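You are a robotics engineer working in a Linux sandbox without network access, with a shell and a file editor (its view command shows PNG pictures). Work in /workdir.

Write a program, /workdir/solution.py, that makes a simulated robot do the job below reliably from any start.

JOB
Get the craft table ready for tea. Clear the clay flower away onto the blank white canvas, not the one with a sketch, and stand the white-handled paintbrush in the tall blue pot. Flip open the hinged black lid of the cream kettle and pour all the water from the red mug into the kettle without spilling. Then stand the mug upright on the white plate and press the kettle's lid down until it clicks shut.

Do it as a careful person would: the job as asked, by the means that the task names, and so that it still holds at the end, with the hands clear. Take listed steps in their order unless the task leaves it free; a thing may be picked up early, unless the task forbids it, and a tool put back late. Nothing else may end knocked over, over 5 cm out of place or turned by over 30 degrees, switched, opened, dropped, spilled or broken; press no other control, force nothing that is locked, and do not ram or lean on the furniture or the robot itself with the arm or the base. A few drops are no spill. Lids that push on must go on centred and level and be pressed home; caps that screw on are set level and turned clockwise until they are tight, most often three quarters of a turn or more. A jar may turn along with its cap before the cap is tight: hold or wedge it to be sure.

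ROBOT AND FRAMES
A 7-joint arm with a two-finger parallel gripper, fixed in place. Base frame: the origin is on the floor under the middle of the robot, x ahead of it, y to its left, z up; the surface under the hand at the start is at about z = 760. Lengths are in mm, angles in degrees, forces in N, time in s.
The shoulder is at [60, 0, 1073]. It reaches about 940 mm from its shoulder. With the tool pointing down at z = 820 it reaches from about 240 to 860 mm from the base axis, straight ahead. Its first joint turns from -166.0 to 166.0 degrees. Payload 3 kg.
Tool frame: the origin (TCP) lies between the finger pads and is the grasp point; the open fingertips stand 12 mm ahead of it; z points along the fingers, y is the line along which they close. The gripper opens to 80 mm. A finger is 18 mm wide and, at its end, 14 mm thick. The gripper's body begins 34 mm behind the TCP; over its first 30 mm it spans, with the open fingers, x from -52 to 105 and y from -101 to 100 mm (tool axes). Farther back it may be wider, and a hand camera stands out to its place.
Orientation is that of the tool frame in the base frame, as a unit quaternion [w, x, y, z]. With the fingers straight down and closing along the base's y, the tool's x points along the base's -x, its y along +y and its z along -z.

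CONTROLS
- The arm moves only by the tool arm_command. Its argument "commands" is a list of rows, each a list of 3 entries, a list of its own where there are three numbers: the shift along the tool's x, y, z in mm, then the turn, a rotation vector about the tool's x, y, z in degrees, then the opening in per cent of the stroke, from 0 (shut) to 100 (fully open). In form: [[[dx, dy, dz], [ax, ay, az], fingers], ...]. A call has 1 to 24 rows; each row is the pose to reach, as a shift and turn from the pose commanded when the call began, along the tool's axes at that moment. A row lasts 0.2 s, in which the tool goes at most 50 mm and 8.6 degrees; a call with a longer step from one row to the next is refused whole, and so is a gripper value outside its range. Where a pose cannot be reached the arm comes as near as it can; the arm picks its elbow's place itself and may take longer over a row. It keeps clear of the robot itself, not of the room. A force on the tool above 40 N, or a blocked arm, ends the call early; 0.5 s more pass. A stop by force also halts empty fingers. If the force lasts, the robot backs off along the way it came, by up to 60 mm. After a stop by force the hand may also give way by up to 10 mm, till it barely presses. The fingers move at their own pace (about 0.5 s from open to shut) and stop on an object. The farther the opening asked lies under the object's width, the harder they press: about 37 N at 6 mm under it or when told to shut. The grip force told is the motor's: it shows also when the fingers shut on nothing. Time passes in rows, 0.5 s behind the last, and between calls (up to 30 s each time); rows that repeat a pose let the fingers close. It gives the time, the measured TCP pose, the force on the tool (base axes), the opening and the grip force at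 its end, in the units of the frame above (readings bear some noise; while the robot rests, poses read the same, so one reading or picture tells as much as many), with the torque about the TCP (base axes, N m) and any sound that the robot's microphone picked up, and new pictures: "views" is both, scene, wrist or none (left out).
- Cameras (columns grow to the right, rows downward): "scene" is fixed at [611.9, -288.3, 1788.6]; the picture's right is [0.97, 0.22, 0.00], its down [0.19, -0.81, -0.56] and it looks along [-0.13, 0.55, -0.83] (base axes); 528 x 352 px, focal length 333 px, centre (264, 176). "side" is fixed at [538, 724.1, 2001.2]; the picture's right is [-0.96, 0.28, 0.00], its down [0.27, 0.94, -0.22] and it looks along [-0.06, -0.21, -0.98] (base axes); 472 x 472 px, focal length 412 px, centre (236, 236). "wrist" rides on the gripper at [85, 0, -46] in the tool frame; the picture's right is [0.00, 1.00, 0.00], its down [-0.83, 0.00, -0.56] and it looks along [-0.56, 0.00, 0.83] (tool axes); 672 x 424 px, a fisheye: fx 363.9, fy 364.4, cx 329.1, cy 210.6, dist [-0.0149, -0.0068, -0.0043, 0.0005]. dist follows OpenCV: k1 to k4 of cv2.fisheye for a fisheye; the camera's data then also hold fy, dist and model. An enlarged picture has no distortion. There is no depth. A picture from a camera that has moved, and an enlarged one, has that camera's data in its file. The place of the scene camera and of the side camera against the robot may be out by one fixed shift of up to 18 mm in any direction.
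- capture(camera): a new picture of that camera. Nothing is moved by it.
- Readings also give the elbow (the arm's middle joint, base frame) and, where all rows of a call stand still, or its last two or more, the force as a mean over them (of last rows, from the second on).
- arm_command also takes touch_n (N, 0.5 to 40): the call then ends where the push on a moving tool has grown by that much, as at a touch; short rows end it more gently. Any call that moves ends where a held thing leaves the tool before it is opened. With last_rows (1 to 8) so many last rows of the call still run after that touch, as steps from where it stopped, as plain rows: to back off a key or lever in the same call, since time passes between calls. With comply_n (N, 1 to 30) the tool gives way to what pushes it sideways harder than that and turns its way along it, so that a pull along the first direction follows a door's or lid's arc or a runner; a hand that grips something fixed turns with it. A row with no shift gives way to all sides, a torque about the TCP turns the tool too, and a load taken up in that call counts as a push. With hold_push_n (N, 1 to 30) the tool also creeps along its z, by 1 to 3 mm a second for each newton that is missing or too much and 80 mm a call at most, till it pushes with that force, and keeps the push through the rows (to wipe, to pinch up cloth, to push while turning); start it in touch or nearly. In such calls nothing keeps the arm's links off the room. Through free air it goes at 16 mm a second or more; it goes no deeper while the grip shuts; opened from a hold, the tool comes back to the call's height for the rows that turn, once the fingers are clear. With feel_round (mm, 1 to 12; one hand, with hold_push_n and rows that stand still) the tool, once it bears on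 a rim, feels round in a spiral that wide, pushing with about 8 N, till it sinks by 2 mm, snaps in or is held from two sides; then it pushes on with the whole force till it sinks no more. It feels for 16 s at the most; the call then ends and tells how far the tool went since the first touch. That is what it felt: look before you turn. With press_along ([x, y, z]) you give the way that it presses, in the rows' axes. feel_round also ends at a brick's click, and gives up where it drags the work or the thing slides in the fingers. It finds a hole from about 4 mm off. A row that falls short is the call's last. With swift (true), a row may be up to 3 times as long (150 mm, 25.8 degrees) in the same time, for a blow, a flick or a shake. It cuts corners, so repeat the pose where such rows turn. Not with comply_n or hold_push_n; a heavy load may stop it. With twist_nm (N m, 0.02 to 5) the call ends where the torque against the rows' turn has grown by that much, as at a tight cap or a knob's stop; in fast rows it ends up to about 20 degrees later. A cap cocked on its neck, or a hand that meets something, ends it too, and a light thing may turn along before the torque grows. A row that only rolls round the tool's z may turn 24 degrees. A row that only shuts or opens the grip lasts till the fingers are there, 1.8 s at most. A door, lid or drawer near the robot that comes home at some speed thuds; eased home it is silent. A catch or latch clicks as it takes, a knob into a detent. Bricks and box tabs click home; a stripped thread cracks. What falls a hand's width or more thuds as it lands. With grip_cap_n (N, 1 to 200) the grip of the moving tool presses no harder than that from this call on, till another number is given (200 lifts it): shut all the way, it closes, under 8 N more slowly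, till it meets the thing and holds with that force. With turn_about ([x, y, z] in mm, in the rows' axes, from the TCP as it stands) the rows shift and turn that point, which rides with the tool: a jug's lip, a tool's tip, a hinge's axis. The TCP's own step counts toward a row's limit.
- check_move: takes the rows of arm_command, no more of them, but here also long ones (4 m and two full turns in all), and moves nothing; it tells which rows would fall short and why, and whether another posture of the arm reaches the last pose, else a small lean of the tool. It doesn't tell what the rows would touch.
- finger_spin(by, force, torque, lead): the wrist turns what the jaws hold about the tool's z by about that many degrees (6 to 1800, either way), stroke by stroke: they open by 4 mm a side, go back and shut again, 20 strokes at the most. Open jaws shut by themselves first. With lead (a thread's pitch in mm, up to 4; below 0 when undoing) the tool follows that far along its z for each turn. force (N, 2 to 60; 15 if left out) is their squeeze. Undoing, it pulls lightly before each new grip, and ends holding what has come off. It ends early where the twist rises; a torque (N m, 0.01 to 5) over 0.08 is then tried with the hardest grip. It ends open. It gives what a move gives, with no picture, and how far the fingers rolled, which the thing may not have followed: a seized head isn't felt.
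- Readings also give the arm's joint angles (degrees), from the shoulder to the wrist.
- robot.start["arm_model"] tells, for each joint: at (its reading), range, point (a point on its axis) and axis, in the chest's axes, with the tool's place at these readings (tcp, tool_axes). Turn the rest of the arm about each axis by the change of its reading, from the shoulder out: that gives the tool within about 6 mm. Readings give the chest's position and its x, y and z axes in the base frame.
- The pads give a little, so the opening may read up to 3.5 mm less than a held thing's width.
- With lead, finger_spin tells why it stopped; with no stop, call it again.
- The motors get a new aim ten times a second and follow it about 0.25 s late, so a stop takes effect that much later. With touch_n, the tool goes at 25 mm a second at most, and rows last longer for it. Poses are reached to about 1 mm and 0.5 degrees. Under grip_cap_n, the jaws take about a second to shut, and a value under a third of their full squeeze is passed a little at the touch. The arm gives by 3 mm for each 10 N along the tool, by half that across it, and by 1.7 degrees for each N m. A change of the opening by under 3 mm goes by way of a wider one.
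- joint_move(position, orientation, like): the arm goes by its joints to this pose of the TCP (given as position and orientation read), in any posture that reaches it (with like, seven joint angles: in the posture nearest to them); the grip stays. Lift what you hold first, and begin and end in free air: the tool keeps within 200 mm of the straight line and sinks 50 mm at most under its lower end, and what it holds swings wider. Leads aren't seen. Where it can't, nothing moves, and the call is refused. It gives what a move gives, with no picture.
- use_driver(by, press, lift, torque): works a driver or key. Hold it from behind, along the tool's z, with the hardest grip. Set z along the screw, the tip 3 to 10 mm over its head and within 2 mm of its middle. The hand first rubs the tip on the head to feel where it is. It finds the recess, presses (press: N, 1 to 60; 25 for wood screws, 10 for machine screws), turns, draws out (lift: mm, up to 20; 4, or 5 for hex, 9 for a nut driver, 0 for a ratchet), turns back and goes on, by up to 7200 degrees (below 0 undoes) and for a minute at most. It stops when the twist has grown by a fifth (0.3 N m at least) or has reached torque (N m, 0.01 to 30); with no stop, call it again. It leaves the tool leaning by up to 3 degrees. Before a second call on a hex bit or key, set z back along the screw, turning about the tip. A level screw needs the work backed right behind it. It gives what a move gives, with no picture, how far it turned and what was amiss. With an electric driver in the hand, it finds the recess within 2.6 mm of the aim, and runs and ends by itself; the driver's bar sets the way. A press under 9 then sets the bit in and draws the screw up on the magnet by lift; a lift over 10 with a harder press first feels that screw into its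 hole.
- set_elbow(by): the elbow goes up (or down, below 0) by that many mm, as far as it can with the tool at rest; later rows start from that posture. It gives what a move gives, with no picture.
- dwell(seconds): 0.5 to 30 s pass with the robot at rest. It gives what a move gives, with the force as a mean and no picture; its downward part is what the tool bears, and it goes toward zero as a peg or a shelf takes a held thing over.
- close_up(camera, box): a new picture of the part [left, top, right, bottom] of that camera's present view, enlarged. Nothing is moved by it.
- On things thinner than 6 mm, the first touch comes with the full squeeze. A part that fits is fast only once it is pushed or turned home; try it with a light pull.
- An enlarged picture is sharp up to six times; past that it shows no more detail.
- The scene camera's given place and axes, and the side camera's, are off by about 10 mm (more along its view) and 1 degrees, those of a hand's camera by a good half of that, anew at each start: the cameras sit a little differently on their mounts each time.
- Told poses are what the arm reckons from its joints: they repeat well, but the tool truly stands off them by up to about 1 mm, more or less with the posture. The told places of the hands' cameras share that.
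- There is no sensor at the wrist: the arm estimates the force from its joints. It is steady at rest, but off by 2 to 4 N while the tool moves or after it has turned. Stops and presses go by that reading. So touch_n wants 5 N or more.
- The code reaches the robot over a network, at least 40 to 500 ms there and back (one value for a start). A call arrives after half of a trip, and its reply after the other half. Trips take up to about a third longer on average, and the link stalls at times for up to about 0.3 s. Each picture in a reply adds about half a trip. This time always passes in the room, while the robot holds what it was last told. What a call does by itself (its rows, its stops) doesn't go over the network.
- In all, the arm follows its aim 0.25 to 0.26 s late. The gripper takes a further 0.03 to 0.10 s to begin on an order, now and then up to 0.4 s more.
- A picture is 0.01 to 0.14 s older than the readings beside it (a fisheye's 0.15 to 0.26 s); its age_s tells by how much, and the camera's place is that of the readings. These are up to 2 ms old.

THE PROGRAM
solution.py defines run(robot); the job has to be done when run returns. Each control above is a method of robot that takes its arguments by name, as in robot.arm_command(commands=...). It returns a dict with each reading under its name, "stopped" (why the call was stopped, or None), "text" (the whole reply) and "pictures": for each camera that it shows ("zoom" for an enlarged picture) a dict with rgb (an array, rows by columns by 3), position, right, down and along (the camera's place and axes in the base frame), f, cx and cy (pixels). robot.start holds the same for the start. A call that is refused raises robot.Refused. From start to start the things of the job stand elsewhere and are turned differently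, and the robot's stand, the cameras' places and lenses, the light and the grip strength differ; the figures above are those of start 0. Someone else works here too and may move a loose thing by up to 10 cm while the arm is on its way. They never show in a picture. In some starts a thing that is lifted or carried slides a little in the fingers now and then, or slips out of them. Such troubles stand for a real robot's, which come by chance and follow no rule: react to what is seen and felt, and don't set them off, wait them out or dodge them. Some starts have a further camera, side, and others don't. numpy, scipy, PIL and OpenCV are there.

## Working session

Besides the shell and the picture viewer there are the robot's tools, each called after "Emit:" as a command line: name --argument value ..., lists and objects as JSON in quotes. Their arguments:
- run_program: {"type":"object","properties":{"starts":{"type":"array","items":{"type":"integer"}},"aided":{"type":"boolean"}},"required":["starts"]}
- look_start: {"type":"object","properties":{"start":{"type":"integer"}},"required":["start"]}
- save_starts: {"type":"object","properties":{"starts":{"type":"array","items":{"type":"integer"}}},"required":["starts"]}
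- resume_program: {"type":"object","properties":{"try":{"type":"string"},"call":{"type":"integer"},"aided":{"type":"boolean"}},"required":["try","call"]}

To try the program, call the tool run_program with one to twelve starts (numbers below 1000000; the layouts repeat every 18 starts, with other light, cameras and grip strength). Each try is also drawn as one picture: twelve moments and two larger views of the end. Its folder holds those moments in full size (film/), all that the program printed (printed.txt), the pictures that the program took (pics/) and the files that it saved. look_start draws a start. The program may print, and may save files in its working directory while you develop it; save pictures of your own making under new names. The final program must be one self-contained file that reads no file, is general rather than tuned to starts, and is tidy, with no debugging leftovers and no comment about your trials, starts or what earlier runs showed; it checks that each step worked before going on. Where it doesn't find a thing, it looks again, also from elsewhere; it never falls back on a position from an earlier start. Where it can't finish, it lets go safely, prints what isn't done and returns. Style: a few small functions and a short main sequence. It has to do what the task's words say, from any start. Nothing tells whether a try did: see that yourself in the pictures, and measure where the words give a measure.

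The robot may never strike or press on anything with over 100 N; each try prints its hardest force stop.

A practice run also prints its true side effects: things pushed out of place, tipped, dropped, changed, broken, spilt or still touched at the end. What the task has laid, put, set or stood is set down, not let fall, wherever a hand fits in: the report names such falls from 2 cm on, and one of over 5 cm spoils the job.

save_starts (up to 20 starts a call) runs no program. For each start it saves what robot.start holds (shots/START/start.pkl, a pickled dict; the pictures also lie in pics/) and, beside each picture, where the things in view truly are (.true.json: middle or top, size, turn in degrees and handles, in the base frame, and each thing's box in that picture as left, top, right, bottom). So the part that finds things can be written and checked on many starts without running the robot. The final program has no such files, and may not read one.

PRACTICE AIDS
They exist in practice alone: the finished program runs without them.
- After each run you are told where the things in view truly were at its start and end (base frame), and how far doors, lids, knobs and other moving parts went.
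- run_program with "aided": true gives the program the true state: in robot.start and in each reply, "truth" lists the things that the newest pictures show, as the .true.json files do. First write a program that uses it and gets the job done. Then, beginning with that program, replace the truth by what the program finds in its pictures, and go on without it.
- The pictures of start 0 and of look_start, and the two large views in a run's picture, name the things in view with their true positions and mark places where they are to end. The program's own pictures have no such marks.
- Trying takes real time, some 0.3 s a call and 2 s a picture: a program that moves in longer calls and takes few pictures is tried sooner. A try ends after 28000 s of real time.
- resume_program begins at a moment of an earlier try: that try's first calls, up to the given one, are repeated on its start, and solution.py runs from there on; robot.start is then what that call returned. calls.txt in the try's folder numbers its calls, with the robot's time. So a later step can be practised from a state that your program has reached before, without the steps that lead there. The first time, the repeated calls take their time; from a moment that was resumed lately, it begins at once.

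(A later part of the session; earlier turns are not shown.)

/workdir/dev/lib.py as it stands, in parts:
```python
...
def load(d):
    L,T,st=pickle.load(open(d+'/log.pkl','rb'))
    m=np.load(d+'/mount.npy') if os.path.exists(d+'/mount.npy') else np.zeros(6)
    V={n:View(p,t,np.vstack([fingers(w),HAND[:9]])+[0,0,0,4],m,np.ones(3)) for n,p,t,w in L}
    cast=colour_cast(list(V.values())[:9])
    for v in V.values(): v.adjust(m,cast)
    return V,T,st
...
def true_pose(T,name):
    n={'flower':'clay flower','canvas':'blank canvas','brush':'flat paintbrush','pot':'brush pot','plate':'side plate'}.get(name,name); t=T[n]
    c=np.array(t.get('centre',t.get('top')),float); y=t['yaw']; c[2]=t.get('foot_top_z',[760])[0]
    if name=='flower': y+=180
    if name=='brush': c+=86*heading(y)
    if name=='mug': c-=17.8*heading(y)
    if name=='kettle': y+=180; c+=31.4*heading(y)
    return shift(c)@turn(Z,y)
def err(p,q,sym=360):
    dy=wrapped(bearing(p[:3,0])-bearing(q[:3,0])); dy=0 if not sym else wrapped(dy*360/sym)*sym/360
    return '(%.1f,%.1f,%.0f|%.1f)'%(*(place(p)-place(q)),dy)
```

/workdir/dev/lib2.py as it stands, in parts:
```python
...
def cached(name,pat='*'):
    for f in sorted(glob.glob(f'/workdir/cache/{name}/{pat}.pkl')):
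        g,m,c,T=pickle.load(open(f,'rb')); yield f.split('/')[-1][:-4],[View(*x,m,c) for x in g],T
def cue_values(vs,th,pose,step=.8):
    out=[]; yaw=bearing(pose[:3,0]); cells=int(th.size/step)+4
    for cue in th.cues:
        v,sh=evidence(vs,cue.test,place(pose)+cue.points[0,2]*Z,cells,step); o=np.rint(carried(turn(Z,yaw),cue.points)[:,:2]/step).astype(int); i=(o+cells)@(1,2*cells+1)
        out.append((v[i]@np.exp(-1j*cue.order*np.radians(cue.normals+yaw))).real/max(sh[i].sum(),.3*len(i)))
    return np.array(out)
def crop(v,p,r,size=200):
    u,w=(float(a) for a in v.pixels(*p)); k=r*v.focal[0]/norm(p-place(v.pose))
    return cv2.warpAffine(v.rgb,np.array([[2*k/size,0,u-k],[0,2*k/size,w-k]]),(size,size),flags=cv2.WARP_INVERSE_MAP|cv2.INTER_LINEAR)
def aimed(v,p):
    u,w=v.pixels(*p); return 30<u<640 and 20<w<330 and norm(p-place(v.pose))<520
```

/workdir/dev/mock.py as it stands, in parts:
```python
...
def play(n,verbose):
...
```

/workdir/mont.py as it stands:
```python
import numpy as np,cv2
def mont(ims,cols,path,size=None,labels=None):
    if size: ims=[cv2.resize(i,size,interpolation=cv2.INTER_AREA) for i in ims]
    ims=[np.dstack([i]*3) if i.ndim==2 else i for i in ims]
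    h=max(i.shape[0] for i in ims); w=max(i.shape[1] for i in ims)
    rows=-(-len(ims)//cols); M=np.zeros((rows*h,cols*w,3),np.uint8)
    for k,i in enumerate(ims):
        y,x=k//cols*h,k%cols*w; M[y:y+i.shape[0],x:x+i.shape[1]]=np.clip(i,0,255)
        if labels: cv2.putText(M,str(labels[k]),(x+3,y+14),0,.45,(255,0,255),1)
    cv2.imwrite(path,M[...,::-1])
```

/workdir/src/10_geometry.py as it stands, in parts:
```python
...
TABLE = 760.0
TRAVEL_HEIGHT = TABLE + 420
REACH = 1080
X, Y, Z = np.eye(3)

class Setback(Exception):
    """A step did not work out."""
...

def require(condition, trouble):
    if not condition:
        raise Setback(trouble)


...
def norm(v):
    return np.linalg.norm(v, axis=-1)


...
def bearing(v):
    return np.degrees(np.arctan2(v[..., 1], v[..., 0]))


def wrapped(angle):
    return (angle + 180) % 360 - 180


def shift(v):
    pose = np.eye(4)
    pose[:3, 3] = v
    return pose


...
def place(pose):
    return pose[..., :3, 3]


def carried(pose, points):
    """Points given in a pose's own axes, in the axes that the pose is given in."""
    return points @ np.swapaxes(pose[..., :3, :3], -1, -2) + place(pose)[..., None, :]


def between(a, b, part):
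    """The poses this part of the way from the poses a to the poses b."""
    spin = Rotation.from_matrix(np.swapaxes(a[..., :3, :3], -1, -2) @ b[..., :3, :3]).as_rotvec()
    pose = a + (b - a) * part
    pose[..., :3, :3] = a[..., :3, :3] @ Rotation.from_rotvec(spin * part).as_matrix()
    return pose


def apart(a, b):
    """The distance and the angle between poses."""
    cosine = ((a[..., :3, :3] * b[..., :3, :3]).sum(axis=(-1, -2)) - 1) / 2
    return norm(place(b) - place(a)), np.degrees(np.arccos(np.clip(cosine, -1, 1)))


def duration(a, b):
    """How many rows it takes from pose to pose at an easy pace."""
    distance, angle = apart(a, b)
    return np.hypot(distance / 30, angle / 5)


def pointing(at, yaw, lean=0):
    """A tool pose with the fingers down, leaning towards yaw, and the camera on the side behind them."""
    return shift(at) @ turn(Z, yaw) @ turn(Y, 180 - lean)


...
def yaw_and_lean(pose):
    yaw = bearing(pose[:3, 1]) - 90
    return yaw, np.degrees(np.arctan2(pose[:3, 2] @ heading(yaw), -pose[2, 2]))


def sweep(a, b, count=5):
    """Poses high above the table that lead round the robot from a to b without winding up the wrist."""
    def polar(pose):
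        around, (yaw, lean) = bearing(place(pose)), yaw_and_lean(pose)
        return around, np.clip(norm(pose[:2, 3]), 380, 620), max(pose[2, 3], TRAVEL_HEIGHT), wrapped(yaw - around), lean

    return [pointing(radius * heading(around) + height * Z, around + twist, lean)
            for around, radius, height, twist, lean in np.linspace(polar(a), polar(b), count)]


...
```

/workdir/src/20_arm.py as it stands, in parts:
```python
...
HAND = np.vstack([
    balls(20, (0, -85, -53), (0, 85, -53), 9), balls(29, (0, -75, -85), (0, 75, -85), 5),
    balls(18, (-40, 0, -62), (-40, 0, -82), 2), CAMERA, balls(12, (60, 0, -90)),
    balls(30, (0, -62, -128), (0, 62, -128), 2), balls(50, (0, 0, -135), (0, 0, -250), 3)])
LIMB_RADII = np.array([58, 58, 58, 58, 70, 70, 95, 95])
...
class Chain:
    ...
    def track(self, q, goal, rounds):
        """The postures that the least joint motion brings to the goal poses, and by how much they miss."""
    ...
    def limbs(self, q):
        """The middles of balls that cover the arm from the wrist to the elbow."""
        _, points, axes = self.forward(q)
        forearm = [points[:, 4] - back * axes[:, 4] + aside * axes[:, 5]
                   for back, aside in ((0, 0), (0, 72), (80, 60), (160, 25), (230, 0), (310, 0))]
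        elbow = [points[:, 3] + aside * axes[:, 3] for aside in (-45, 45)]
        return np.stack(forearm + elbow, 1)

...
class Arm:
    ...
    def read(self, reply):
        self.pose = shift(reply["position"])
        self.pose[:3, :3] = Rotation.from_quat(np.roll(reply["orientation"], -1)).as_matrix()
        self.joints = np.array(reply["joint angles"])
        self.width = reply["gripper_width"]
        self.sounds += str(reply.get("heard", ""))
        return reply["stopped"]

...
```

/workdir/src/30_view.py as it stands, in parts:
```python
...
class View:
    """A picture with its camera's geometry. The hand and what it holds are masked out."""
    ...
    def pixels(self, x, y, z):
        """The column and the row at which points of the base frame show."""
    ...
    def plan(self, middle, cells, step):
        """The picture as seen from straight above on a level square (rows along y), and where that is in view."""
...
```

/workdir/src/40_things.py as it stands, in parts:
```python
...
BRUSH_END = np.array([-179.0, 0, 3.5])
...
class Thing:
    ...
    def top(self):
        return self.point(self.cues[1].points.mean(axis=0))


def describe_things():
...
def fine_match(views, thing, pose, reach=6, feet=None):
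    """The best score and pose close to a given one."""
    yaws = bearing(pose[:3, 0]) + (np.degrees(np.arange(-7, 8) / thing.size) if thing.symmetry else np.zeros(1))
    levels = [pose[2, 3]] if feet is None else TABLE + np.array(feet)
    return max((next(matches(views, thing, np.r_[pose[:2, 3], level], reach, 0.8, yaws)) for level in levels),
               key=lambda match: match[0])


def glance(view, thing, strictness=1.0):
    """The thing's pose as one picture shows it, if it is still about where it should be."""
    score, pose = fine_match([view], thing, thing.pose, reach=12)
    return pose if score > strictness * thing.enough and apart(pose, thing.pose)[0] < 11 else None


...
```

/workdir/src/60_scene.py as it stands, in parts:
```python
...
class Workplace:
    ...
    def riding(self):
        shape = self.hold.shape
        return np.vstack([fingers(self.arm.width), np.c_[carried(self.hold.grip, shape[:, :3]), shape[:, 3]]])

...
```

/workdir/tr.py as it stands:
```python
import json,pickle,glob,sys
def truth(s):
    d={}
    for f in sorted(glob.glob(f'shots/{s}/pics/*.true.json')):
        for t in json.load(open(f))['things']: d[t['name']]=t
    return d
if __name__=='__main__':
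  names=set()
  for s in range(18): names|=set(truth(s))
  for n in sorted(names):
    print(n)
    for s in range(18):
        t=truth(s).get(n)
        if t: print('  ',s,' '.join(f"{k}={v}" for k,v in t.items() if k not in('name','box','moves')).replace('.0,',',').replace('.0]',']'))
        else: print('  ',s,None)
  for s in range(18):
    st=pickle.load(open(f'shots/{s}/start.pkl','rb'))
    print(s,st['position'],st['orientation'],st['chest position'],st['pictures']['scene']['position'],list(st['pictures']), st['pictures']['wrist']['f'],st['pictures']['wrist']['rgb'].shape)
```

```bash
cd /workdir && cat mock.sh n.sh dev/mock.py dev/t26.py dev/t27.py dev/lib2.py dev/show.py dev/cache.py; ls runs | tail -15; du -sh runs cache; df -h /workdir | tail -1
```

```text
export OMP_NUM_THREADS=1 OPENBLAS_NUM_THREADS=1
(python dev/mock.py "range(9)" "$@" > /tmp/a.txt 2>&1 &  python dev/mock.py "range(9,18)" "$@" > /tmp/b.txt 2>&1; wait); cat /tmp/a.txt /tmp/b.txt | uniq | sed "s/Setback while trying to/S/" | cut -c1-260 | head -40
# n.sh run from to : notes between call numbers
awk -v a=$2 -v b=$3 '{n=substr($1,2)+0} n>=a && n<=b' runs/$(echo $1 | sed s/s/_start/)/notes.txt | grep -v "look_round\|pencil\|match [a-z]* 4 0.0" | sed -E 's/ [0-9]+s\]//; s/^\[//; s/ +/ /g; s/n [0-9]+ [0-9.]+s //; s/stopped in //; s/\.0([],) ])/\1/g; s/, /,/g' | tr -d "'" | cut -c1-130
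# kinematic stand-in for the robot: checks the planning on all layouts
exec(open('/workdir/dev/lib2.py').read())
from tr import truth
class Mock:
    class Refused(Exception): pass
    def __init__(s,st):
        s.start=st; s.c=Chain(st); s.q=np.array([st['joint angles']]); s.w=80; s.pose=s.c.forward(s.q)[0][0]
    def reply(s,stopped=None):
        s.pose=s.c.forward(s.q)[0][0]
        return {'position':place(s.pose),'orientation':np.roll(Rotation.from_matrix(s.pose[:3,:3]).as_quat(),1),'joint angles':s.q[0],'gripper_width':s.w,'stopped':stopped}
    def arm_command(s,commands,**k):
        for d,r,o in commands:
            s.q,m=s.c.track(s.q,(s.pose@shift(d)@turn(r,1))[None],3)
        s.w=o*.8 if o else s.grip
        return s.reply()
    def joint_move(s,position,orientation,like): s.q=np.array([like]); return s.reply()
    def set_elbow(s,by):
        for _ in range(60):
            c=np.vstack([s.c.track(s.q+d*np.array([2,0,-2,0,0,0,0])+e*np.array([0,0,0,0,2,0,0]),s.pose[None],3)[0] for d,e in((0,0),(1,0),(-1,0),(0,1),(0,-1))])
            t,p,_=s.c.forward(c); k=np.argmax(p[:,3,2]-10*np.maximum(0,apart(t,s.pose)[0]-.1))
            if k==0: break
            s.q=c[[k]]
        return s.reply()
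    def dwell(s,**k): pass
def play(n,verbose):
    st=pickle.load(open(f'/workdir/shots/{n}/start.pkl','rb')); T=truth(n); CL={}
    for f in sorted(glob.glob('/workdir/cache/run/*.pkl')):
        if int(f.split('s')[-1][:-4])%18==n:
            _,cl,T2=pickle.load(open(f,'rb')); CL.update({k:v for k,v in cl.items() if len(v)}); T={**T2,**T}
    R=Mock(st); out=[]; G=globals(); lid=[True]
    def stock(w):
        "stock"
        for t in w.things: t.pose=true_pose(T,t.name) if t.name!='pot' or 'brush pot' in T else shift(POTS[n])
    def examine(w,t): w.look_round(t); t.clutter=CL.get(t.name,t.clutter); return [1]
    def feel(a,goal,force=7):
        f=sys._getframe(1); name=f.f_code.co_name
        if name=='pick_up': R.grip={'flower':73,'brush':6,'mug':5.5}[f.f_locals['thing'].name]; a.move(raised(goal,3)); return False
        if name=='take_knob': R.grip=23; a.move(goal); lid[0]=not lid[0]; a.sounds='click'; return False
        if name=='set_down': a.move(f.f_locals['pose'])
        return True
    def reh(chain,q,ways,*a):
        r=rehearse0(chain,q,ways,*a); L=sys._getframe(1).f_locals; c=L['costs']; b=np.argmin(c+r[0]+1000*(r[1]>4)); p=ways[b,-1]; y,l=yaw_and_lean(p); fn=sys._getframe(2).f_code.co_name
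        if fn=='approach': fn=sys._getframe(3).f_code.co_name
        if r[0][b]>verbose or fn in sys.argv: out.append('%s:%s c%.0f+%.0f g%.0f t%.0f l%.0f z%.0f'%(fn[:4],L['target'].name[:3],c[b],r[0][b],min(r[2][b],99),wrapped(y-bearing(place(p))),l,p[2,3]))
        G['LAST'][fn,L['target'].name]=(chain,q,ways,a,c,r,b)
        return r
    Workplace.take_stock=stock; Workplace.examine=examine; Workplace.snap=lambda w:None; Arm.feel=feel
    G.update(LAST={},rehearse=reh,glance=lambda v,t,*a:t.pose,lid_shut=lambda *a:lid[0],brush_in_pot=lambda v,p:v==[None],mug_in_hand=lambda v,g:g)
    run(R); print(n,' | '.join(out),flush=True)
rehearse0=rehearse; POTS={5:(971,33,760)}
if sys.argv[0].endswith('mock.py'):
    for n in eval(sys.argv[1]): play(n,float(sys.argv[2]))
exec(open('/workdir/dev/lib2.py').read())
D=[]
for i,x,pose,layers,piv,a0,a,L in pickle.load(open('/tmp/brush.pkl','rb')):
    v=View(*x,np.zeros(6),np.ones(3)); v.pose=pose; v.layers=layers; D.append((i,v,piv,a0,a,L))
def contrast(v): return np.sqrt(norm(cv2.Sobel(cv2.GaussianBlur(v.layers[...,:3],(0,0),0.7,sigmaY=2),-1,1,0)))
S=np.arange(20,95,10); W=[]
for i,v,piv,a0,a,L in D:
    d=np.array([np.cos(np.radians(a)),0,np.sin(np.radians(a))]); y=np.arange(-6,6,.05)
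    P=piv+(L-S)[:,None,None]*d+y[None,:,None]*Y; c=cv2.remap(contrast(v),*v.pixels(*np.moveaxis(carried(v.tool,P),-1,0)),cv2.INTER_CUBIC)
    l=y[np.argmax(c*(y<-1.2),1)]; r=y[np.argmax(c*(y>1.8),1)]; W.append(np.where(c.max(1)>0,(r-l)/2,np.nan))
print(S,np.nanmedian(W,0)); R=np.nanmedian(W,0)
def fit(v,piv,L):
    C=contrast(v); s=np.arange(5,min(100,L-22),1.5); rad=np.interp(s,(0,70,100),(R[0]-(R[5]-R[0])*.4,R[5],R[5]+.05)); out=[]
    offs=np.array([np.linspace(b+e,b,len(s)) for b in np.arange(-1.5,2.5,.1) for e in np.arange(-1.5,1.6,.25)])
    A=np.arange(-10,66,2)
    for a in A:
        d=np.array([np.cos(np.radians(a)),0,np.sin(np.radians(a))]); e=[]
        for side in(-1,1):
            P=piv+(L-s)[:,None]*d+(offs+side*rad)[...,None]*Y
            e.append(cv2.remap(C,*v.pixels(*np.moveaxis(carried(v.tool,P),-1,0)),cv2.INTER_LINEAR,borderValue=np.nan))
        out.append(np.nanmean(e[0]+e[1],1).max())
    return A[np.argmax(out)]
print([(round(a),int(fit(v,piv,L))) for i,v,piv,a0,a,L in D])
exec(open('/workdir/dev/lib2.py').read())
from tr import truth
for n in (11,1,8,2,6,13):
    st=pickle.load(open(f'/workdir/shots/{n}/start.pkl','rb')); T=truth(n); c=Chain(st); K=cKDTree(carried(true_pose(T,'kettle'),kettle_body(82))); P=place(true_pose(T,'plate'))+6*Z
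    print(n,end=' ')
    for lean,depth in ((14,24),(22,21),(30,16),(38,10)):
      for side in (-1,1):
        O=[(tw,d,sw) for tw in range(-90,91,10) for d in range(90,271,45) for sw in (-70,-35,0,35,70)]
        G=np.array([shift(P+22*heading(bearing(P)+d))@turn(Z,bearing(P)+tw)@pointing((0,side*37,95-depth),0,lean) for tw,d,sw in O])
        q,m=c.track(c.posture(np.array([sweep(g,g,1)[0] for g in G]),np.array(O)[:,2]),G,25)
        gap=np.minimum(room(K,carried(G,HAND[:,:3]),HAND[:,3]),room(K,c.limbs(q),LIMB_RADII)); gap=np.where((m<1)&(q[:,3]>32),np.minimum(gap,40),-99); k=gap.argmax()
        print('l%d s%+d: %.0f %s'%(lean,side,gap[k],O[k] if gap[k]<30 else ''),end=' | ')
    print()
print(T['mug']['size'],T['side plate']['size'])
exec(open('/workdir/dev/lib.py').read())
def load2(d):
    L,m,c,st,cl=pickle.load(open(d+'/log.pkl','rb'))
    return [(n,f,name,View(p,t,r,m,c),T) for n,f,name,p,t,r,T in L],st,cl
def draw(v,pts,im,c):
    u,w=v.pixels(*pts.T)
    for a,b in zip(u,w): cv2.circle(im,(int(round(a)),int(round(b))),1,c,-1)
def groups(L):
    G=[]; i=0
    while i<len(L):
        k=4 if L[i][1]=='look_round' else 1
        if L[i][1]!='survey' and i+k<=len(L): G.append((L[i+k-1][0],L[i][2],[l[3] for l in L[i:i+k]],L[i+k-1][4]))
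        i+=k
    return G
def cached(name,pat='*'):
    for f in sorted(glob.glob(f'/workdir/cache/{name}/{pat}.pkl')):
        g,m,c,T=pickle.load(open(f,'rb')); yield f.split('/')[-1][:-4],[View(*x,m,c) for x in g],T
def cue_values(vs,th,pose,step=.8):
    out=[]; yaw=bearing(pose[:3,0]); cells=int(th.size/step)+4
    for cue in th.cues:
        v,sh=evidence(vs,cue.test,place(pose)+cue.points[0,2]*Z,cells,step); o=np.rint(carried(turn(Z,yaw),cue.points)[:,:2]/step).astype(int); i=(o+cells)@(1,2*cells+1)
        out.append((v[i]@np.exp(-1j*cue.order*np.radians(cue.normals+yaw))).real/max(sh[i].sum(),.3*len(i)))
    return np.array(out)
def crop(v,p,r,size=200):
    u,w=(float(a) for a in v.pixels(*p)); k=r*v.focal[0]/norm(p-place(v.pose))
    return cv2.warpAffine(v.rgb,np.array([[2*k/size,0,u-k],[0,2*k/size,w-k]]),(size,size),flags=cv2.WARP_INVERSE_MAP|cv2.INTER_LINEAR)
def aimed(v,p):
    u,w=v.pixels(*p); return 30<u<640 and 20<w<330 and norm(p-place(v.pose))<520
# usage: show.py run:call run:call ...   (picture taken at or just before that call)
exec(open('/workdir/dev/lib2.py').read())
ims=[];C={}
for a in sys.argv[1:]:
    r,n=a.split(':'); d=glob.glob('/workdir/runs/'+r.replace('s','_start'))[0]
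    if d not in C: C={d:pickle.load(open(d+'/log.pkl','rb'))}
    ims.append([l for l in C[d][0] if l[0]<=int(n)][-1][3]['rgb'])
mont(ims,3 if len(ims)!=4 else 2,'/workdir/v/a.png',(480,303),sys.argv[1:])
# splits logs into per-thing caches: cache/<thing>/<run>_<call>.pkl
exec(open('/workdir/dev/lib2.py').read())
for d in sys.argv[1:]:
    L,m,c,st,cl=pickle.load(open(d+'/log.pkl','rb'))[:5]; i=0; r=d.split('/')[-1].replace('_start','s')
    os.makedirs('cache/run',exist_ok=True); pickle.dump((st,cl,L[10][-1]),open(f'cache/run/{r}.pkl','wb'))
    while i<len(L):
        k={'look_round':4,'survey':11}.get(L[i][1],1); g=L[i:i+k]; i+=k
        if len(g)<k: break
        name=g[0][2] if g[0][1] in('look_round','approach') else g[0][1]; os.makedirs('cache/'+name,exist_ok=True)
        pickle.dump(([x[3:6] for x in g],m,c,g[-1][-1]),open(f'cache/{name}/{r}_{g[-1][0]}.pkl','wb'))
010_start6
010_start7
010_start8
011_start12
011_start13
011_start14
011_start15
011_start20
011_start21
011_start22
011_start24
011_start26
011_start28
011_start29
011_start9
2.9G	runs
2.1G	cache
/dev/vda        252G  6.5G   75G   8% /
```

View /workdir/start0/pics/000_scene.png

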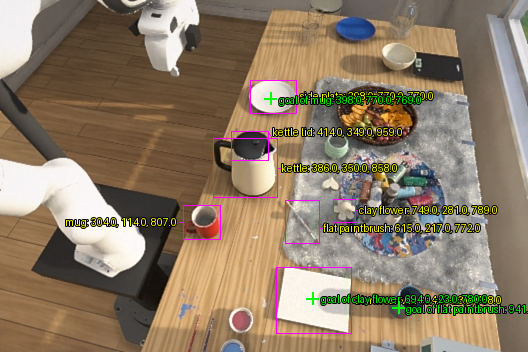

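View /workdir/start0/pics/000_side.png

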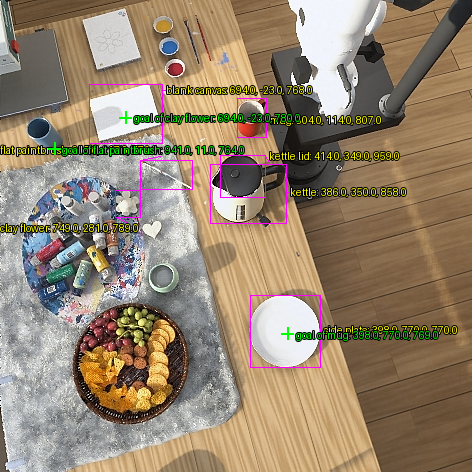

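```bash
cd /workdir && cat dev/lib.py && cat > dev/t28.py <<'E'
import sys
exec(open('/workdir/dev/mock.py').read())
def terms(chain,q,way,riding,solid,unt):
    out=[]
    for i,(a,b) in enumerate(zip(way[:-1],way[1:])):
        worst=(99,)
        for part in np.linspace(0,1,int(duration(a,b))+2)[1:]:
            tool=between(a,b,part)[None]; q,m=chain.track(q,tool,3); L=chain.limbs(q)[0]
            for nm,P,R,T in(('hand',carried(tool[0],HAND[:,:3]),HAND[:,3],solid),('limb',L,LIMB_RADII,solid),('load',carried(tool[0],riding[:,:3]),riding[:,3],unt)):
                d,k=T.query(P); j=np.argmin(d-R)
                if d[j]-R[j]<worst[0]: worst=(round(d[j]-R[j]),nm,int(j),T.data[k[j]].round().tolist(),round(part,1))
        if worst[0]<15: out.append((i,worst))
    return out
for n in eval(sys.argv[1]):
    play(n,999); chain,q,ways,a,c,r,b=LAST[sys.argv[2],sys.argv[3]]
    print('  gap %.0f'%r[2][b],place(ways[b,-2]).round(),terms(chain,q[[b]],ways[b],*a))
E
export OMP_NUM_THREADS=1 OPENBLAS_NUM_THREADS=1; (python dev/t28.py "3,4,6,7" stand_brush pot > /tmp/a.txt & python dev/t28.py "8,10,11,17" stand_brush pot >/tmp/b.txt; wait); cat /tmp/a.txt /tmp/b.txt | sed 's/np.float64//g'
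```

```text
import glob,pickle,sys,time,os
sys.path.insert(0,'/workdir')
from mont import mont
for f in sorted(glob.glob('/workdir/src/*.py')): exec(compile(open(f).read(),f,'exec'))
np.set_printoptions(precision=2,suppress=True,linewidth=200)
def load(d):
    L,T,st=pickle.load(open(d+'/log.pkl','rb'))
    m=np.load(d+'/mount.npy') if os.path.exists(d+'/mount.npy') else np.zeros(6)
    V={n:View(p,t,np.vstack([fingers(w),HAND[:9]])+[0,0,0,4],m,np.ones(3)) for n,p,t,w in L}
    cast=colour_cast(list(V.values())[:9])
    for v in V.values(): v.adjust(m,cast)
    return V,T,st
def u8(c): return np.ascontiguousarray(np.uint8(np.clip(c*240,0,255)))
def true_pose(T,name):
    n={'flower':'clay flower','canvas':'blank canvas','brush':'flat paintbrush','pot':'brush pot','plate':'side plate'}.get(name,name); t=T[n]
    c=np.array(t.get('centre',t.get('top')),float); y=t['yaw']; c[2]=t.get('foot_top_z',[760])[0]
    if name=='flower': y+=180
    if name=='brush': c+=86*heading(y)
    if name=='mug': c-=17.8*heading(y)
    if name=='kettle': y+=180; c+=31.4*heading(y)
    return shift(c)@turn(Z,y)
def err(p,q,sym=360):
    dy=wrapped(bearing(p[:3,0])-bearing(q[:3,0])); dy=0 if not sym else wrapped(dy*360/sym)*sym/360
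    return '(%.1f,%.1f,%.0f|%.1f)'%(*(place(p)-place(q)),dy)
3 stan:pot c2+17 g5 t-65 l74 z892
  gap 5 [904.  81. 867.] [(2, (8, 'hand', 4, [881.0, 116.0, 855.0], (1.0)))]
4 stan:pot c1+1 g24 t-55 l68 z914
  gap 24 [945.  21. 880.] []
Setback while trying to pour the water from the red mug into the kettle: the kettle is out of reach
Setback while trying to pour the water from the red mug into the kettle: the kettle is out of reach
Setback while trying to pour the water from the red mug into the kettle: the kettle is out of reach
Setback while trying to pour the water from the red mug into the kettle: the kettle is out of reach
Setback while trying to pour the water from the red mug into the kettle: the kettle is out of reach
Setback while trying to set down what is still in the hand: the mug is out of reach
Setback while trying to set down what is still in the hand: the mug is out of reach
Setback while trying to set down what is still in the hand: the mug is out of reach
Setback while trying to set down what is still in the hand: the mug is out of reach
Setback while trying to set down what is still in the hand: the mug is out of reach
Not done: pour the water from the red mug into the kettle; stand the mug on the white plate; press the kettle's lid shut
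6 stan:pot c0+0 g32 t-33 l60 z928
  gap 32 [914. 100. 883.] []
7 stan:pot c1+57 g-1 t-54 l60 z928
  gap -1 [939. -83. 883.] [(1, (-1, 'load', 10, [942.0, -90.0, 918.0], (1.0))), (2, (-1, 'load', 15, [948.0, -90.0, 852.0], (1.0)))]
8 stan:pot c1+2 g16 t-22 l64 z906
  gap 16 [943.  23. 867.] []
10 stan:pot c1+271 g-27 t-11 l74 z906
  gap -27 [976. -23. 881.] [(0, (-6, 'hand', 0, [888.0, -156.0, 1026.0], (1.0))), (1, (-4, 'hand', 0, [888.0, -156.0, 1026.0], (0.1))), (2, (-2, 'limb', 1, [741.0, -14.0, 777.0], (1.0))), (3, (-27, 'limb', 7, [370.0, 130.0, 956.0], (0.2)))]
11 stan:pot c1+1 g21 t-55 l70 z914
  gap 21 [930. 172. 883.] []
17 stan:pot c1+62 g-3 t-55 l70 z914
  gap -3 [ 680. -601.  883.] [(1, (-2, 'load', 9, [678.0, -612.0, 906.0], (1.0))), (2, (-3, 'load', 3, [684.0, -606.0, 882.0], (1.0))), (3, (11, 'load', 16, [684.0, -606.0, 870.0], (0.2)))]
```

```bash
cd /workdir && cp -r src /tmp/src_011 && python - <<'E'
import re
def sub(f,a,b):
    s=open(f).read(); assert s.count(a)==1,(f,a,s.count(a)); open(f,'w').write(s.replace(a,b))
g='src/10_geometry.py'
sub(g,'''TRAVEL_HEIGHT = TABLE + 420
REACH = 1080
''','''TRAVEL_HEIGHT = TABLE + 450
REACH = 1080
MIDDLE_TWIST = 45
''')
sub(g,'''def sweep(a, b, count=5):
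    """Poses high above the table that lead round the robot from a to b without winding up the wrist."""
    def polar(pose):
        around, (yaw, lean) = bearing(place(pose)), yaw_and_lean(pose)
        return around, np.clip(norm(pose[:2, 3]), 380, 620), max(pose[2, 3], TRAVEL_HEIGHT), wrapped(yaw - around), lean
''','''def twist_of(pose):
    """How far the hand is turned against its bearing, counted without a jump within the wrist's range."""
    return wrapped(yaw_and_lean(pose)[0] - bearing(place(pose)) - MIDDLE_TWIST) + MIDDLE_TWIST


def sweep(a, b, count=5):
    """Poses high above the table that lead round the robot from a to b without winding up the wrist."""
    def polar(pose):
        radius, height = np.clip(norm(pose[:2, 3]), 380, 620), max(pose[2, 3], TRAVEL_HEIGHT)
        return bearing(place(pose)), radius, height, twist_of(pose), yaw_and_lean(pose)[1]
''')
sub(g,'''def require(condition, trouble):
    if not condition:
        raise Setback(trouble)
''','''class OutOfReach(Setback):
    """No way leads to the target with the present hold."""


def require(condition, trouble, kind=Setback):
    if not condition:
        raise kind(trouble)
''')
t='src/40_things.py'
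sub(t,'''def glance(view, thing, strictness=1.0):
    """The thing's pose as one picture shows it, if it is still about where it should be."""
    score, pose = fine_match([view], thing, thing.pose, reach=12)
    return pose if score > strictness * thing.enough and apart(pose, thing.pose)[0] < 11 else None
''','''def glance(view, thing, strictness=1.0, slack=11):
    """The thing's pose as one picture shows it, if it is still about where it should be."""
    score, pose = fine_match([view], thing, thing.pose, reach=slack + 1)
    return pose if score > strictness * thing.enough and apart(pose, thing.pose)[0] < slack else None
''')
open(t,'a').write('''

def brush_in_hand(view, grip):
    """The brush's pose in the hand: turned from the given one so that its handle's edges fit the picture."""
    contrast = np.sqrt(norm(cv2.Sobel(cv2.GaussianBlur(view.layers[..., :3], (0, 0), 0.7, sigmaY=2), -1, 1, 0)))
    pivot = np.array([place(np.linalg.inv(grip))[0], 0, BRUSH_END[2]])
    along = np.arange(5, min(100, norm(pivot - BRUSH_END) - 22), 1.5)
    radius = np.interp(along, (0, 70), (2.6, 3.6))
    middles = np.array([np.linspace(aside + skew, aside, len(along))
                        for aside in np.arange(-2.5, 2.5, 0.1) for skew in np.arange(-1.5, 1.6, 0.25)])
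    rims = BRUSH_END + np.tile(along, 2)[:, None] * X + np.hstack([middles - radius, middles + radius])[..., None] * Y

    def fit(pose):
        spots = view.pixels(*np.moveaxis(carried(view.tool @ pose, rims), -1, 0))
        return np.nanmean(cv2.remap(contrast, *spots, cv2.INTER_LINEAR, borderValue=np.nan), axis=1).max()

    between_pads = carried(grip, pivot[None])[0] * (1, 0, 1)
    return max((pointing(between_pads, 0, angle) @ shift(-pivot) for angle in range(-10, 66, 2)), key=fit)
''')
E
grep -h "left the tool\|leaves\|left" runs/011*/notes.txt | head -3; cat dev/t20.py; export OMP_NUM_THREADS=1 OPENBLAS_NUM_THREADS=1
cat > dev/t29.py <<'E'
exec(open('/workdir/dev/lib2.py').read())
out=[]
for i,x,pose,layers,piv,a0,a,L in pickle.load(open('/tmp/brush.pkl','rb')):
    v=View(*x,np.zeros(6),np.ones(3)); v.pose=pose; v.layers=layers
    p=np.array([L-179,0,3.5]); grip=pointing(piv,0,a0)@shift(-p)
    t=time.time(); g=brush_in_hand(v,grip); d=-g[:3,0]; out.append((round(a0),round(a),round(np.degrees(np.arctan2(d[2],d[0])))))
print(out,time.time()-t); print(np.linalg.inv(pointing((-60,0,11),0,-30))); print(pointing((-3.75,0,6.5),0,30)@shift((60,0,-3.5)))
E
python dev/t29.py
```

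```text
[106 184s]    arm {} z 836.3 w 25.5 F [-0.9, -0.1, -0.3] stopped in row 5: the held thing left the tool 
[268 422s]    arm {} z 896.6 w 0.0 F [-0.2, 1.7, 0.2] stopped in row 1: the held thing left the tool 
[265 379s]    arm {} z 897.2 w 0.0 F [-0.1, 1.4, -0.5] stopped in row 1: the held thing left the tool 
# true vs displaced scores, and rivals
exec(open('/workdir/dev/lib2.py').read())
rng=np.random.default_rng(0)
for th in describe_things():
    if th.name not in sys.argv[2:]: continue
    R={}; seen={}
    for i,vs,T in cached(th.name,sys.argv[1]):
        try: q=true_pose(T,th.name)
        except KeyError: continue
        th.pose=q
        if not aimed(vs[0],th.top()) or q[2,3]>790 or (th.name=='brush' and T['flat paintbrush']['tilt']>20): continue
        key=(i.split('_')[0],len(vs),*(place(vs[0].pose)/40).round())
        if key in seen: continue
        seen[key]=1; off=[0]
        if len(vs)==1:
            s,m=fine_match(vs,th,q,reach=12)
            for _ in range(12):
                o=shift(rng.uniform(22,90)*heading(rng.uniform(0,360)))@q; a,b=fine_match(vs,th,o,reach=12); off.append(a*(apart(o,b)[0]<11))
        else:
            c=[fine_match(vs,th,r,feet=th.feet) for _,r in itertools.islice(rough_matches(vs,th,np.r_[th.top()[:2],TABLE+th.feet[0]],200,2),3)]
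            s,m=c[0]; off+=[a for a,b in c if apart(b,q)[0]>25]
        e=np.linalg.inv(q)@m; sym=th.symmetry
        R.setdefault(len(vs),[]).append((s,max(off),*e[:2,3],wrapped(bearing(e[:3,0])*360/sym)*sym/360 if sym else 0))
    for k,r in sorted(R.items()): r=np.array(r); print(th.name,th.enough,k,len(r),'min',r.min(0),'max',r.max(0))
[(30, 30, 32), (0, 0, -2), (20, 20, 26), (20, 20, 24), (20, 20, 18), (30, 30, 28), (20, 20, 20), (0, 0, 0), (30, 30, 30), (30, 30, 30), (30, 30, 32), (30, 30, 30), (0, 0, 2), (30, 30, 30), (30, 30, 30), (20, 20, 26), (10, 48, 46), (20, 20, 22), (0, 0, 4), (30, 30, 32), (30, 30, 30), (10, 10, 12), (20, 20, 22), (20, 20, 26)] 0.10758590698242188
[[ -0.87  -0.     0.5  -57.46]
 [  0.     1.     0.     0.  ]
 [ -0.5   -0.    -0.87 -20.47]
 [  0.     0.     0.     1.  ]]
[[ -0.87   0.     0.5  -57.46]
 [  0.     1.     0.     0.  ]
 [ -0.5    0.    -0.87 -20.47]
 [  0.     0.     0.     1.  ]]
```

```bash
cd /workdir && export OMP_NUM_THREADS=1 OPENBLAS_NUM_THREADS=1; time python dev/t20.py '01*' flower | cut -c1-1500; sh n.sh 011s28 60 200 | head -40
```

```text
flower 0.16 1 26 min [ 0.21  0.01 -0.8  -1.6  -1.35] max [0.44 0.13 3.2  1.6  1.35]
flower 0.16 4 39 min [   0.1     0.03   -7.07   -6.73 -126.91] max [  0.57   0.15  10.41   5.53 132.07]
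64 match flower 4 0.405 err(0.8,-0.9,0|-1.3)
64 match flower 4 0.121 err(-137.2,146.7,-4|-37)
79 match canvas 4 0.929 err(-76,-257,0|85.9)
79 match canvas 4 0.310 err(-72.8,-313.8,0|86.2)
79 match canvas 4 0.344 err(-78.8,-201,0|85.9)
94 match canvas 4 0.881 err(-1.8,-1.2,0|0)
94 match canvas 4 0.330 err(-64.2,-9.2,0|0.5)
94 match canvas 4 0.309 err(-79,-192.8,0|85.9)
96 plan flower pick_up pref 4.2 effort 5.8 miss 0 gap 10 twist -5 lean 15 [703. 232. 786.]
101 match flower 1 0.255 err(0.8,-0.9,0|0)
104 arm {touch_n: 6} z 786 w 79.9 F [0,0,2] row 13: touch 
106 arm {grip_cap_n: 25} z 787.2 w 73.1 F [-0.8,-0.2,1.9] 
107 INHAND flower [ 6.8 -1.4 -4.2] tilt 1 z 837 w 73.1
109 plan canvas put_on pref 0 effort 0 miss 0 gap 47 twist 23 lean 15 [686. -98. 792.]
112 match canvas 1 0.873 err(-1.8,-1.2,0|0)
114 arm {touch_n: 6} z 792.2 w 73.1 F [1,0.1,0.2] row 16: touch 
119 match flower 1 0.217 err(-7.7,-1.4,0|-2.3)
119 SETBACK the flower was not seen on the canvas
135 match flower 4 0.141 err(-7.3,-2.6,-9|-1)
150 match flower 4 0.123 err(-119.6,481.1,-17|-36.1)
150 match flower 4 0.127 err(-76.4,159.9,-17|140.2)
150 match flower 4 0.111 err(-40,440.3,-9|53.4)
165 match flower 4 0.102 err(196.1,591.2,0|-47.2)
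180 match flower 4 0.104 err(-41.7,441.8,-9|56.9)
real	0m24.930s
user	0m23.357s
sys	0m0.921s
```

```bash
cd /workdir && export OMP_NUM_THREADS=1 OPENBLAS_NUM_THREADS=1; cat > dev/t30.py <<'E'
exec(open('/workdir/dev/lib2.py').read())
th=describe_things()[0]; ims=[];lab=[]
for nm in ('flower','put_on'):
  for i,vs,T in cached(nm,'01*'):
    q=true_pose(T,'flower'); th.pose=q
    if not aimed(vs[0],th.top()) or not 775<q[2,3]<790 or apart(q,true_pose(T,'canvas'))[0]>60: continue
    if nm=='flower' and len(vs)==1: continue
    s,m=fine_match(vs,th,q,reach=12); c,sh=vs[0].plan(th.top(),50,1); col=c[35:65,35:65].reshape(-1,3).mean(0)
    print(i,len(vs),'%.2f'%s,err(m,q),cue_values(vs,th,m),cue_values(vs,th,q),col,vs[0].plan(th.top(),50,1)[0][:5,:5].reshape(-1,3).mean(0))
    if s<.3: ims.append(crop(vs[0],th.top(),70)); lab.append(i+' %.2f'%s)
mont(ims[:18],6,'/workdir/v/a.png',(200,200),lab[:18])
E
python dev/t30.py
```

```text
010s10_109 4 0.25 (2.4,0.8,0|0.0) [0.9  0.28 1.  ] [0.9  0.16 0.9 ] [0.85 0.83 0.77] [1.03 1.02 1.01]
010s11_136 4 0.28 (1.6,0.0,0|0.0) [0.89 0.33 0.94] [0.9  0.24 0.85] [0.83 0.8  0.74] [1.   1.01 1.01]
010s16_109 4 0.21 (0.0,0.8,0|-1.3) [0.84 0.32 0.79] [0.83 0.24 0.78] [0.9  0.88 0.83] [0.99 1.   0.99]
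010s17_108 4 0.19 (0.8,-2.4,0|-4.0) [0.82 0.3  0.77] [0.86 0.2  0.8 ] [0.81 0.78 0.72] [1.   1.02 1.02]
010s1_109 4 0.40 (0.8,-1.6,0|-1.3) [0.95 0.42 1.  ] [0.95 0.31 1.  ] [0.89 0.86 0.79] [1.   0.99 0.98]
010s2_136 4 0.21 (1.6,0.0,0|0.0) [0.87 0.26 0.9 ] [0.85 0.19 0.92] [0.91 0.89 0.84] [1. 1. 1.]
010s3_136 4 0.28 (1.6,2.4,0|1.3) [0.93 0.3  1.  ] [0.94 0.2  0.96] [0.83 0.8  0.73] [1.01 1.   0.98]
010s4_136 4 0.23 (2.4,0.0,0|0.0) [0.86 0.27 1.  ] [0.87 0.13 0.87] [0.87 0.84 0.78] [1.01 1.02 1.03]
010s5_109 4 0.19 (3.2,0.0,0|0.0) [0.86 0.23 0.98] [0.85 0.14 0.83] [0.86 0.83 0.78] [1. 1. 1.]
010s6_136 4 0.34 (1.6,-0.8,0|0.0) [0.95 0.36 1.  ] [0.97 0.18 0.99] [0.89 0.85 0.78] [1.05 1.04 1.02]
010s7_137 4 0.23 (1.6,0.0,0|0.0) [0.87 0.26 0.99] [0.87 0.18 0.91] [0.87 0.83 0.77] [1.02 1.02 1.01]
010s8_136 4 0.13 (2.4,-0.8,0|1.3) [0.73 0.26 0.68] [0.7  0.19 0.65] [0.89 0.87 0.84] [0.54 0.47 0.39]
011s13_133 4 0.18 (2.4,0.8,0|0.0) [0.81 0.24 0.93] [0.84 0.14 0.88] [0.89 0.86 0.8 ] [1. 1. 1.]
011s13_254 4 0.16 (1.6,0.0,0|-1.3) [0.81 0.24 0.84] [0.83 0.14 0.84] [0.94 0.91 0.86] [1. 1. 1.]
011s13_330 4 0.23 (2.4,0.0,0|0.0) [0.87 0.27 0.99] [0.89 0.13 0.89] [0.89 0.86 0.79] [1. 1. 1.]
011s13_421 4 0.21 (2.4,0.0,0|0.0) [0.85 0.25 0.99] [0.87 0.13 0.89] [0.88 0.84 0.77] [1. 1. 1.]
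011s22_117 4 0.25 (1.6,0.8,0|0.0) [0.84 0.3  1.  ] [0.85 0.16 0.91] [0.84 0.81 0.74] [1.02 1.02 1.  ]
011s22_238 4 0.24 (1.6,0.8,0|0.0) [0.84 0.29 1.  ] [0.85 0.17 0.91] [0.83 0.8  0.74] [1.02 1.02 1.  ]
011s28_135 4 0.18 (1.6,-0.8,0|0.0) [0.8  0.23 0.97] [0.79 0.14 0.9 ] [0.86 0.84 0.79] [0.98 1.   1.  ]
011s28_150 4 0.30 (0.0,0.0,0|-4.0) [0.87 0.35 1.  ] [0.87 0.23 1.  ] [0.87 0.84 0.77] [1.07 1.06 1.03]
011s28_256 4 0.16 (0.0,-1.6,0|-4.0) [0.8  0.25 0.84] [0.79 0.18 0.86] [0.85 0.82 0.78] [0.98 1.   1.02]
011s28_332 4 0.16 (1.6,-1.6,0|0.0) [0.82 0.22 0.93] [0.8  0.16 0.9 ] [0.84 0.82 0.77] [0.98 0.99 1.01]
011s28_423 4 0.18 (1.6,-1.6,0|0.0) [0.83 0.23 0.97] [0.8  0.17 0.91] [0.83 0.82 0.77] [0.98 0.99 1.01]
011s28_499 4 0.17 (1.6,-1.6,0|0.0) [0.83 0.21 0.97] [0.81 0.15 0.93] [0.84 0.82 0.77] [0.98 1.   1.01]
011s28_590 4 0.18 (0.0,-1.6,0|-4.0) [0.81 0.26 0.88] [0.8  0.15 0.9 ] [0.84 0.82 0.77] [0.98 0.99 1.02]
011s28_666 4 0.17 (1.6,-0.8,0|0.0) [0.81 0.21 0.98] [0.8  0.15 0.93] [0.84 0.82 0.77] [0.98 1.   1.02]
011s28_757 4 0.15 (0.8,-0.8,0|-1.3) [0.78 0.22 0.85] [0.78 0.16 0.84] [0.88 0.85 0.81] [1. 1. 1.]
011s12_164 1 0.18 (2.4,0.0,0|1.3) [0.77 0.27 0.86] [0.72 0.08 0.86] [0.93 0.92 0.88] [0.71 0.65 0.58]
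011s13_117 1 0.25 (-5.6,-2.4,0|2.7) [0.97 0.28 0.93] [0.85 0.17 0.88] [0.82 0.78 0.7 ] [0.99 0.99 0.99]
011s14_118 1 0.22 (-5.6,0.0,0|-1.3) [0.97 0.25 0.9 ] [0.86 0.19 0.85] [0.75 0.72 0.66] [0.8  0.79 0.78]
011s15_101 1 0.20 (-7.2,-0.8,0|1.3) [0.93 0.24 0.89] [0.83 0.15 0.89] [0.8  0.77 0.7 ] [0.98 0.98 0.98]
011s20_116 1 0.27 (-3.2,-3.2,0|-9.4) [0.94 0.29 0.98] [0.86 0.29 0.88] [0.79 0.75 0.67] [0. 0. 0.]
011s21_162 1 0.30 (4.0,1.6,0|-1.3) [0.87 0.34 1.  ] [0.88 0.15 0.88] [0.91 0.86 0.75] [0.5  0.43 0.35]
011s22_101 1 0.30 (-7.2,-1.6,0|1.3) [0.94 0.32 1.  ] [0.91 0.23 0.89] [0.74 0.7  0.63] [0.31 0.31 0.31]
011s24_117 1 0.23 (-1.6,-0.8,0|-2.7) [0.9  0.31 0.83] [0.87 0.26 0.84] [0.72 0.7  0.64] [0.95 0.95 0.95]
011s26_117 1 0.31 (2.4,0.0,0|0.0) [0.89 0.4  0.89] [0.83 0.29 0.69] [0.78 0.76 0.7 ] [0. 0. 0.]
011s28_119 1 0.21 (-8.0,-4.8,0|-1.3) [0.92 0.24 0.94] [0.83 0.23 0.83] [0.74 0.71 0.64] [0.91 0.92 0.94]
011s29_118 1 0.26 (-8.0,-3.2,0|0.0) [0.94 0.29 0.97] [0.88 0.29 0.83] [0.79 0.76 0.69] [0.93 0.95 0.96]
011s9_117 1 0.17 (0.0,0.0,0|1.3) [0.8  0.31 0.71] [0.77 0.3  0.67] [0.88 0.84 0.78] [0.8  0.78 0.75]
```

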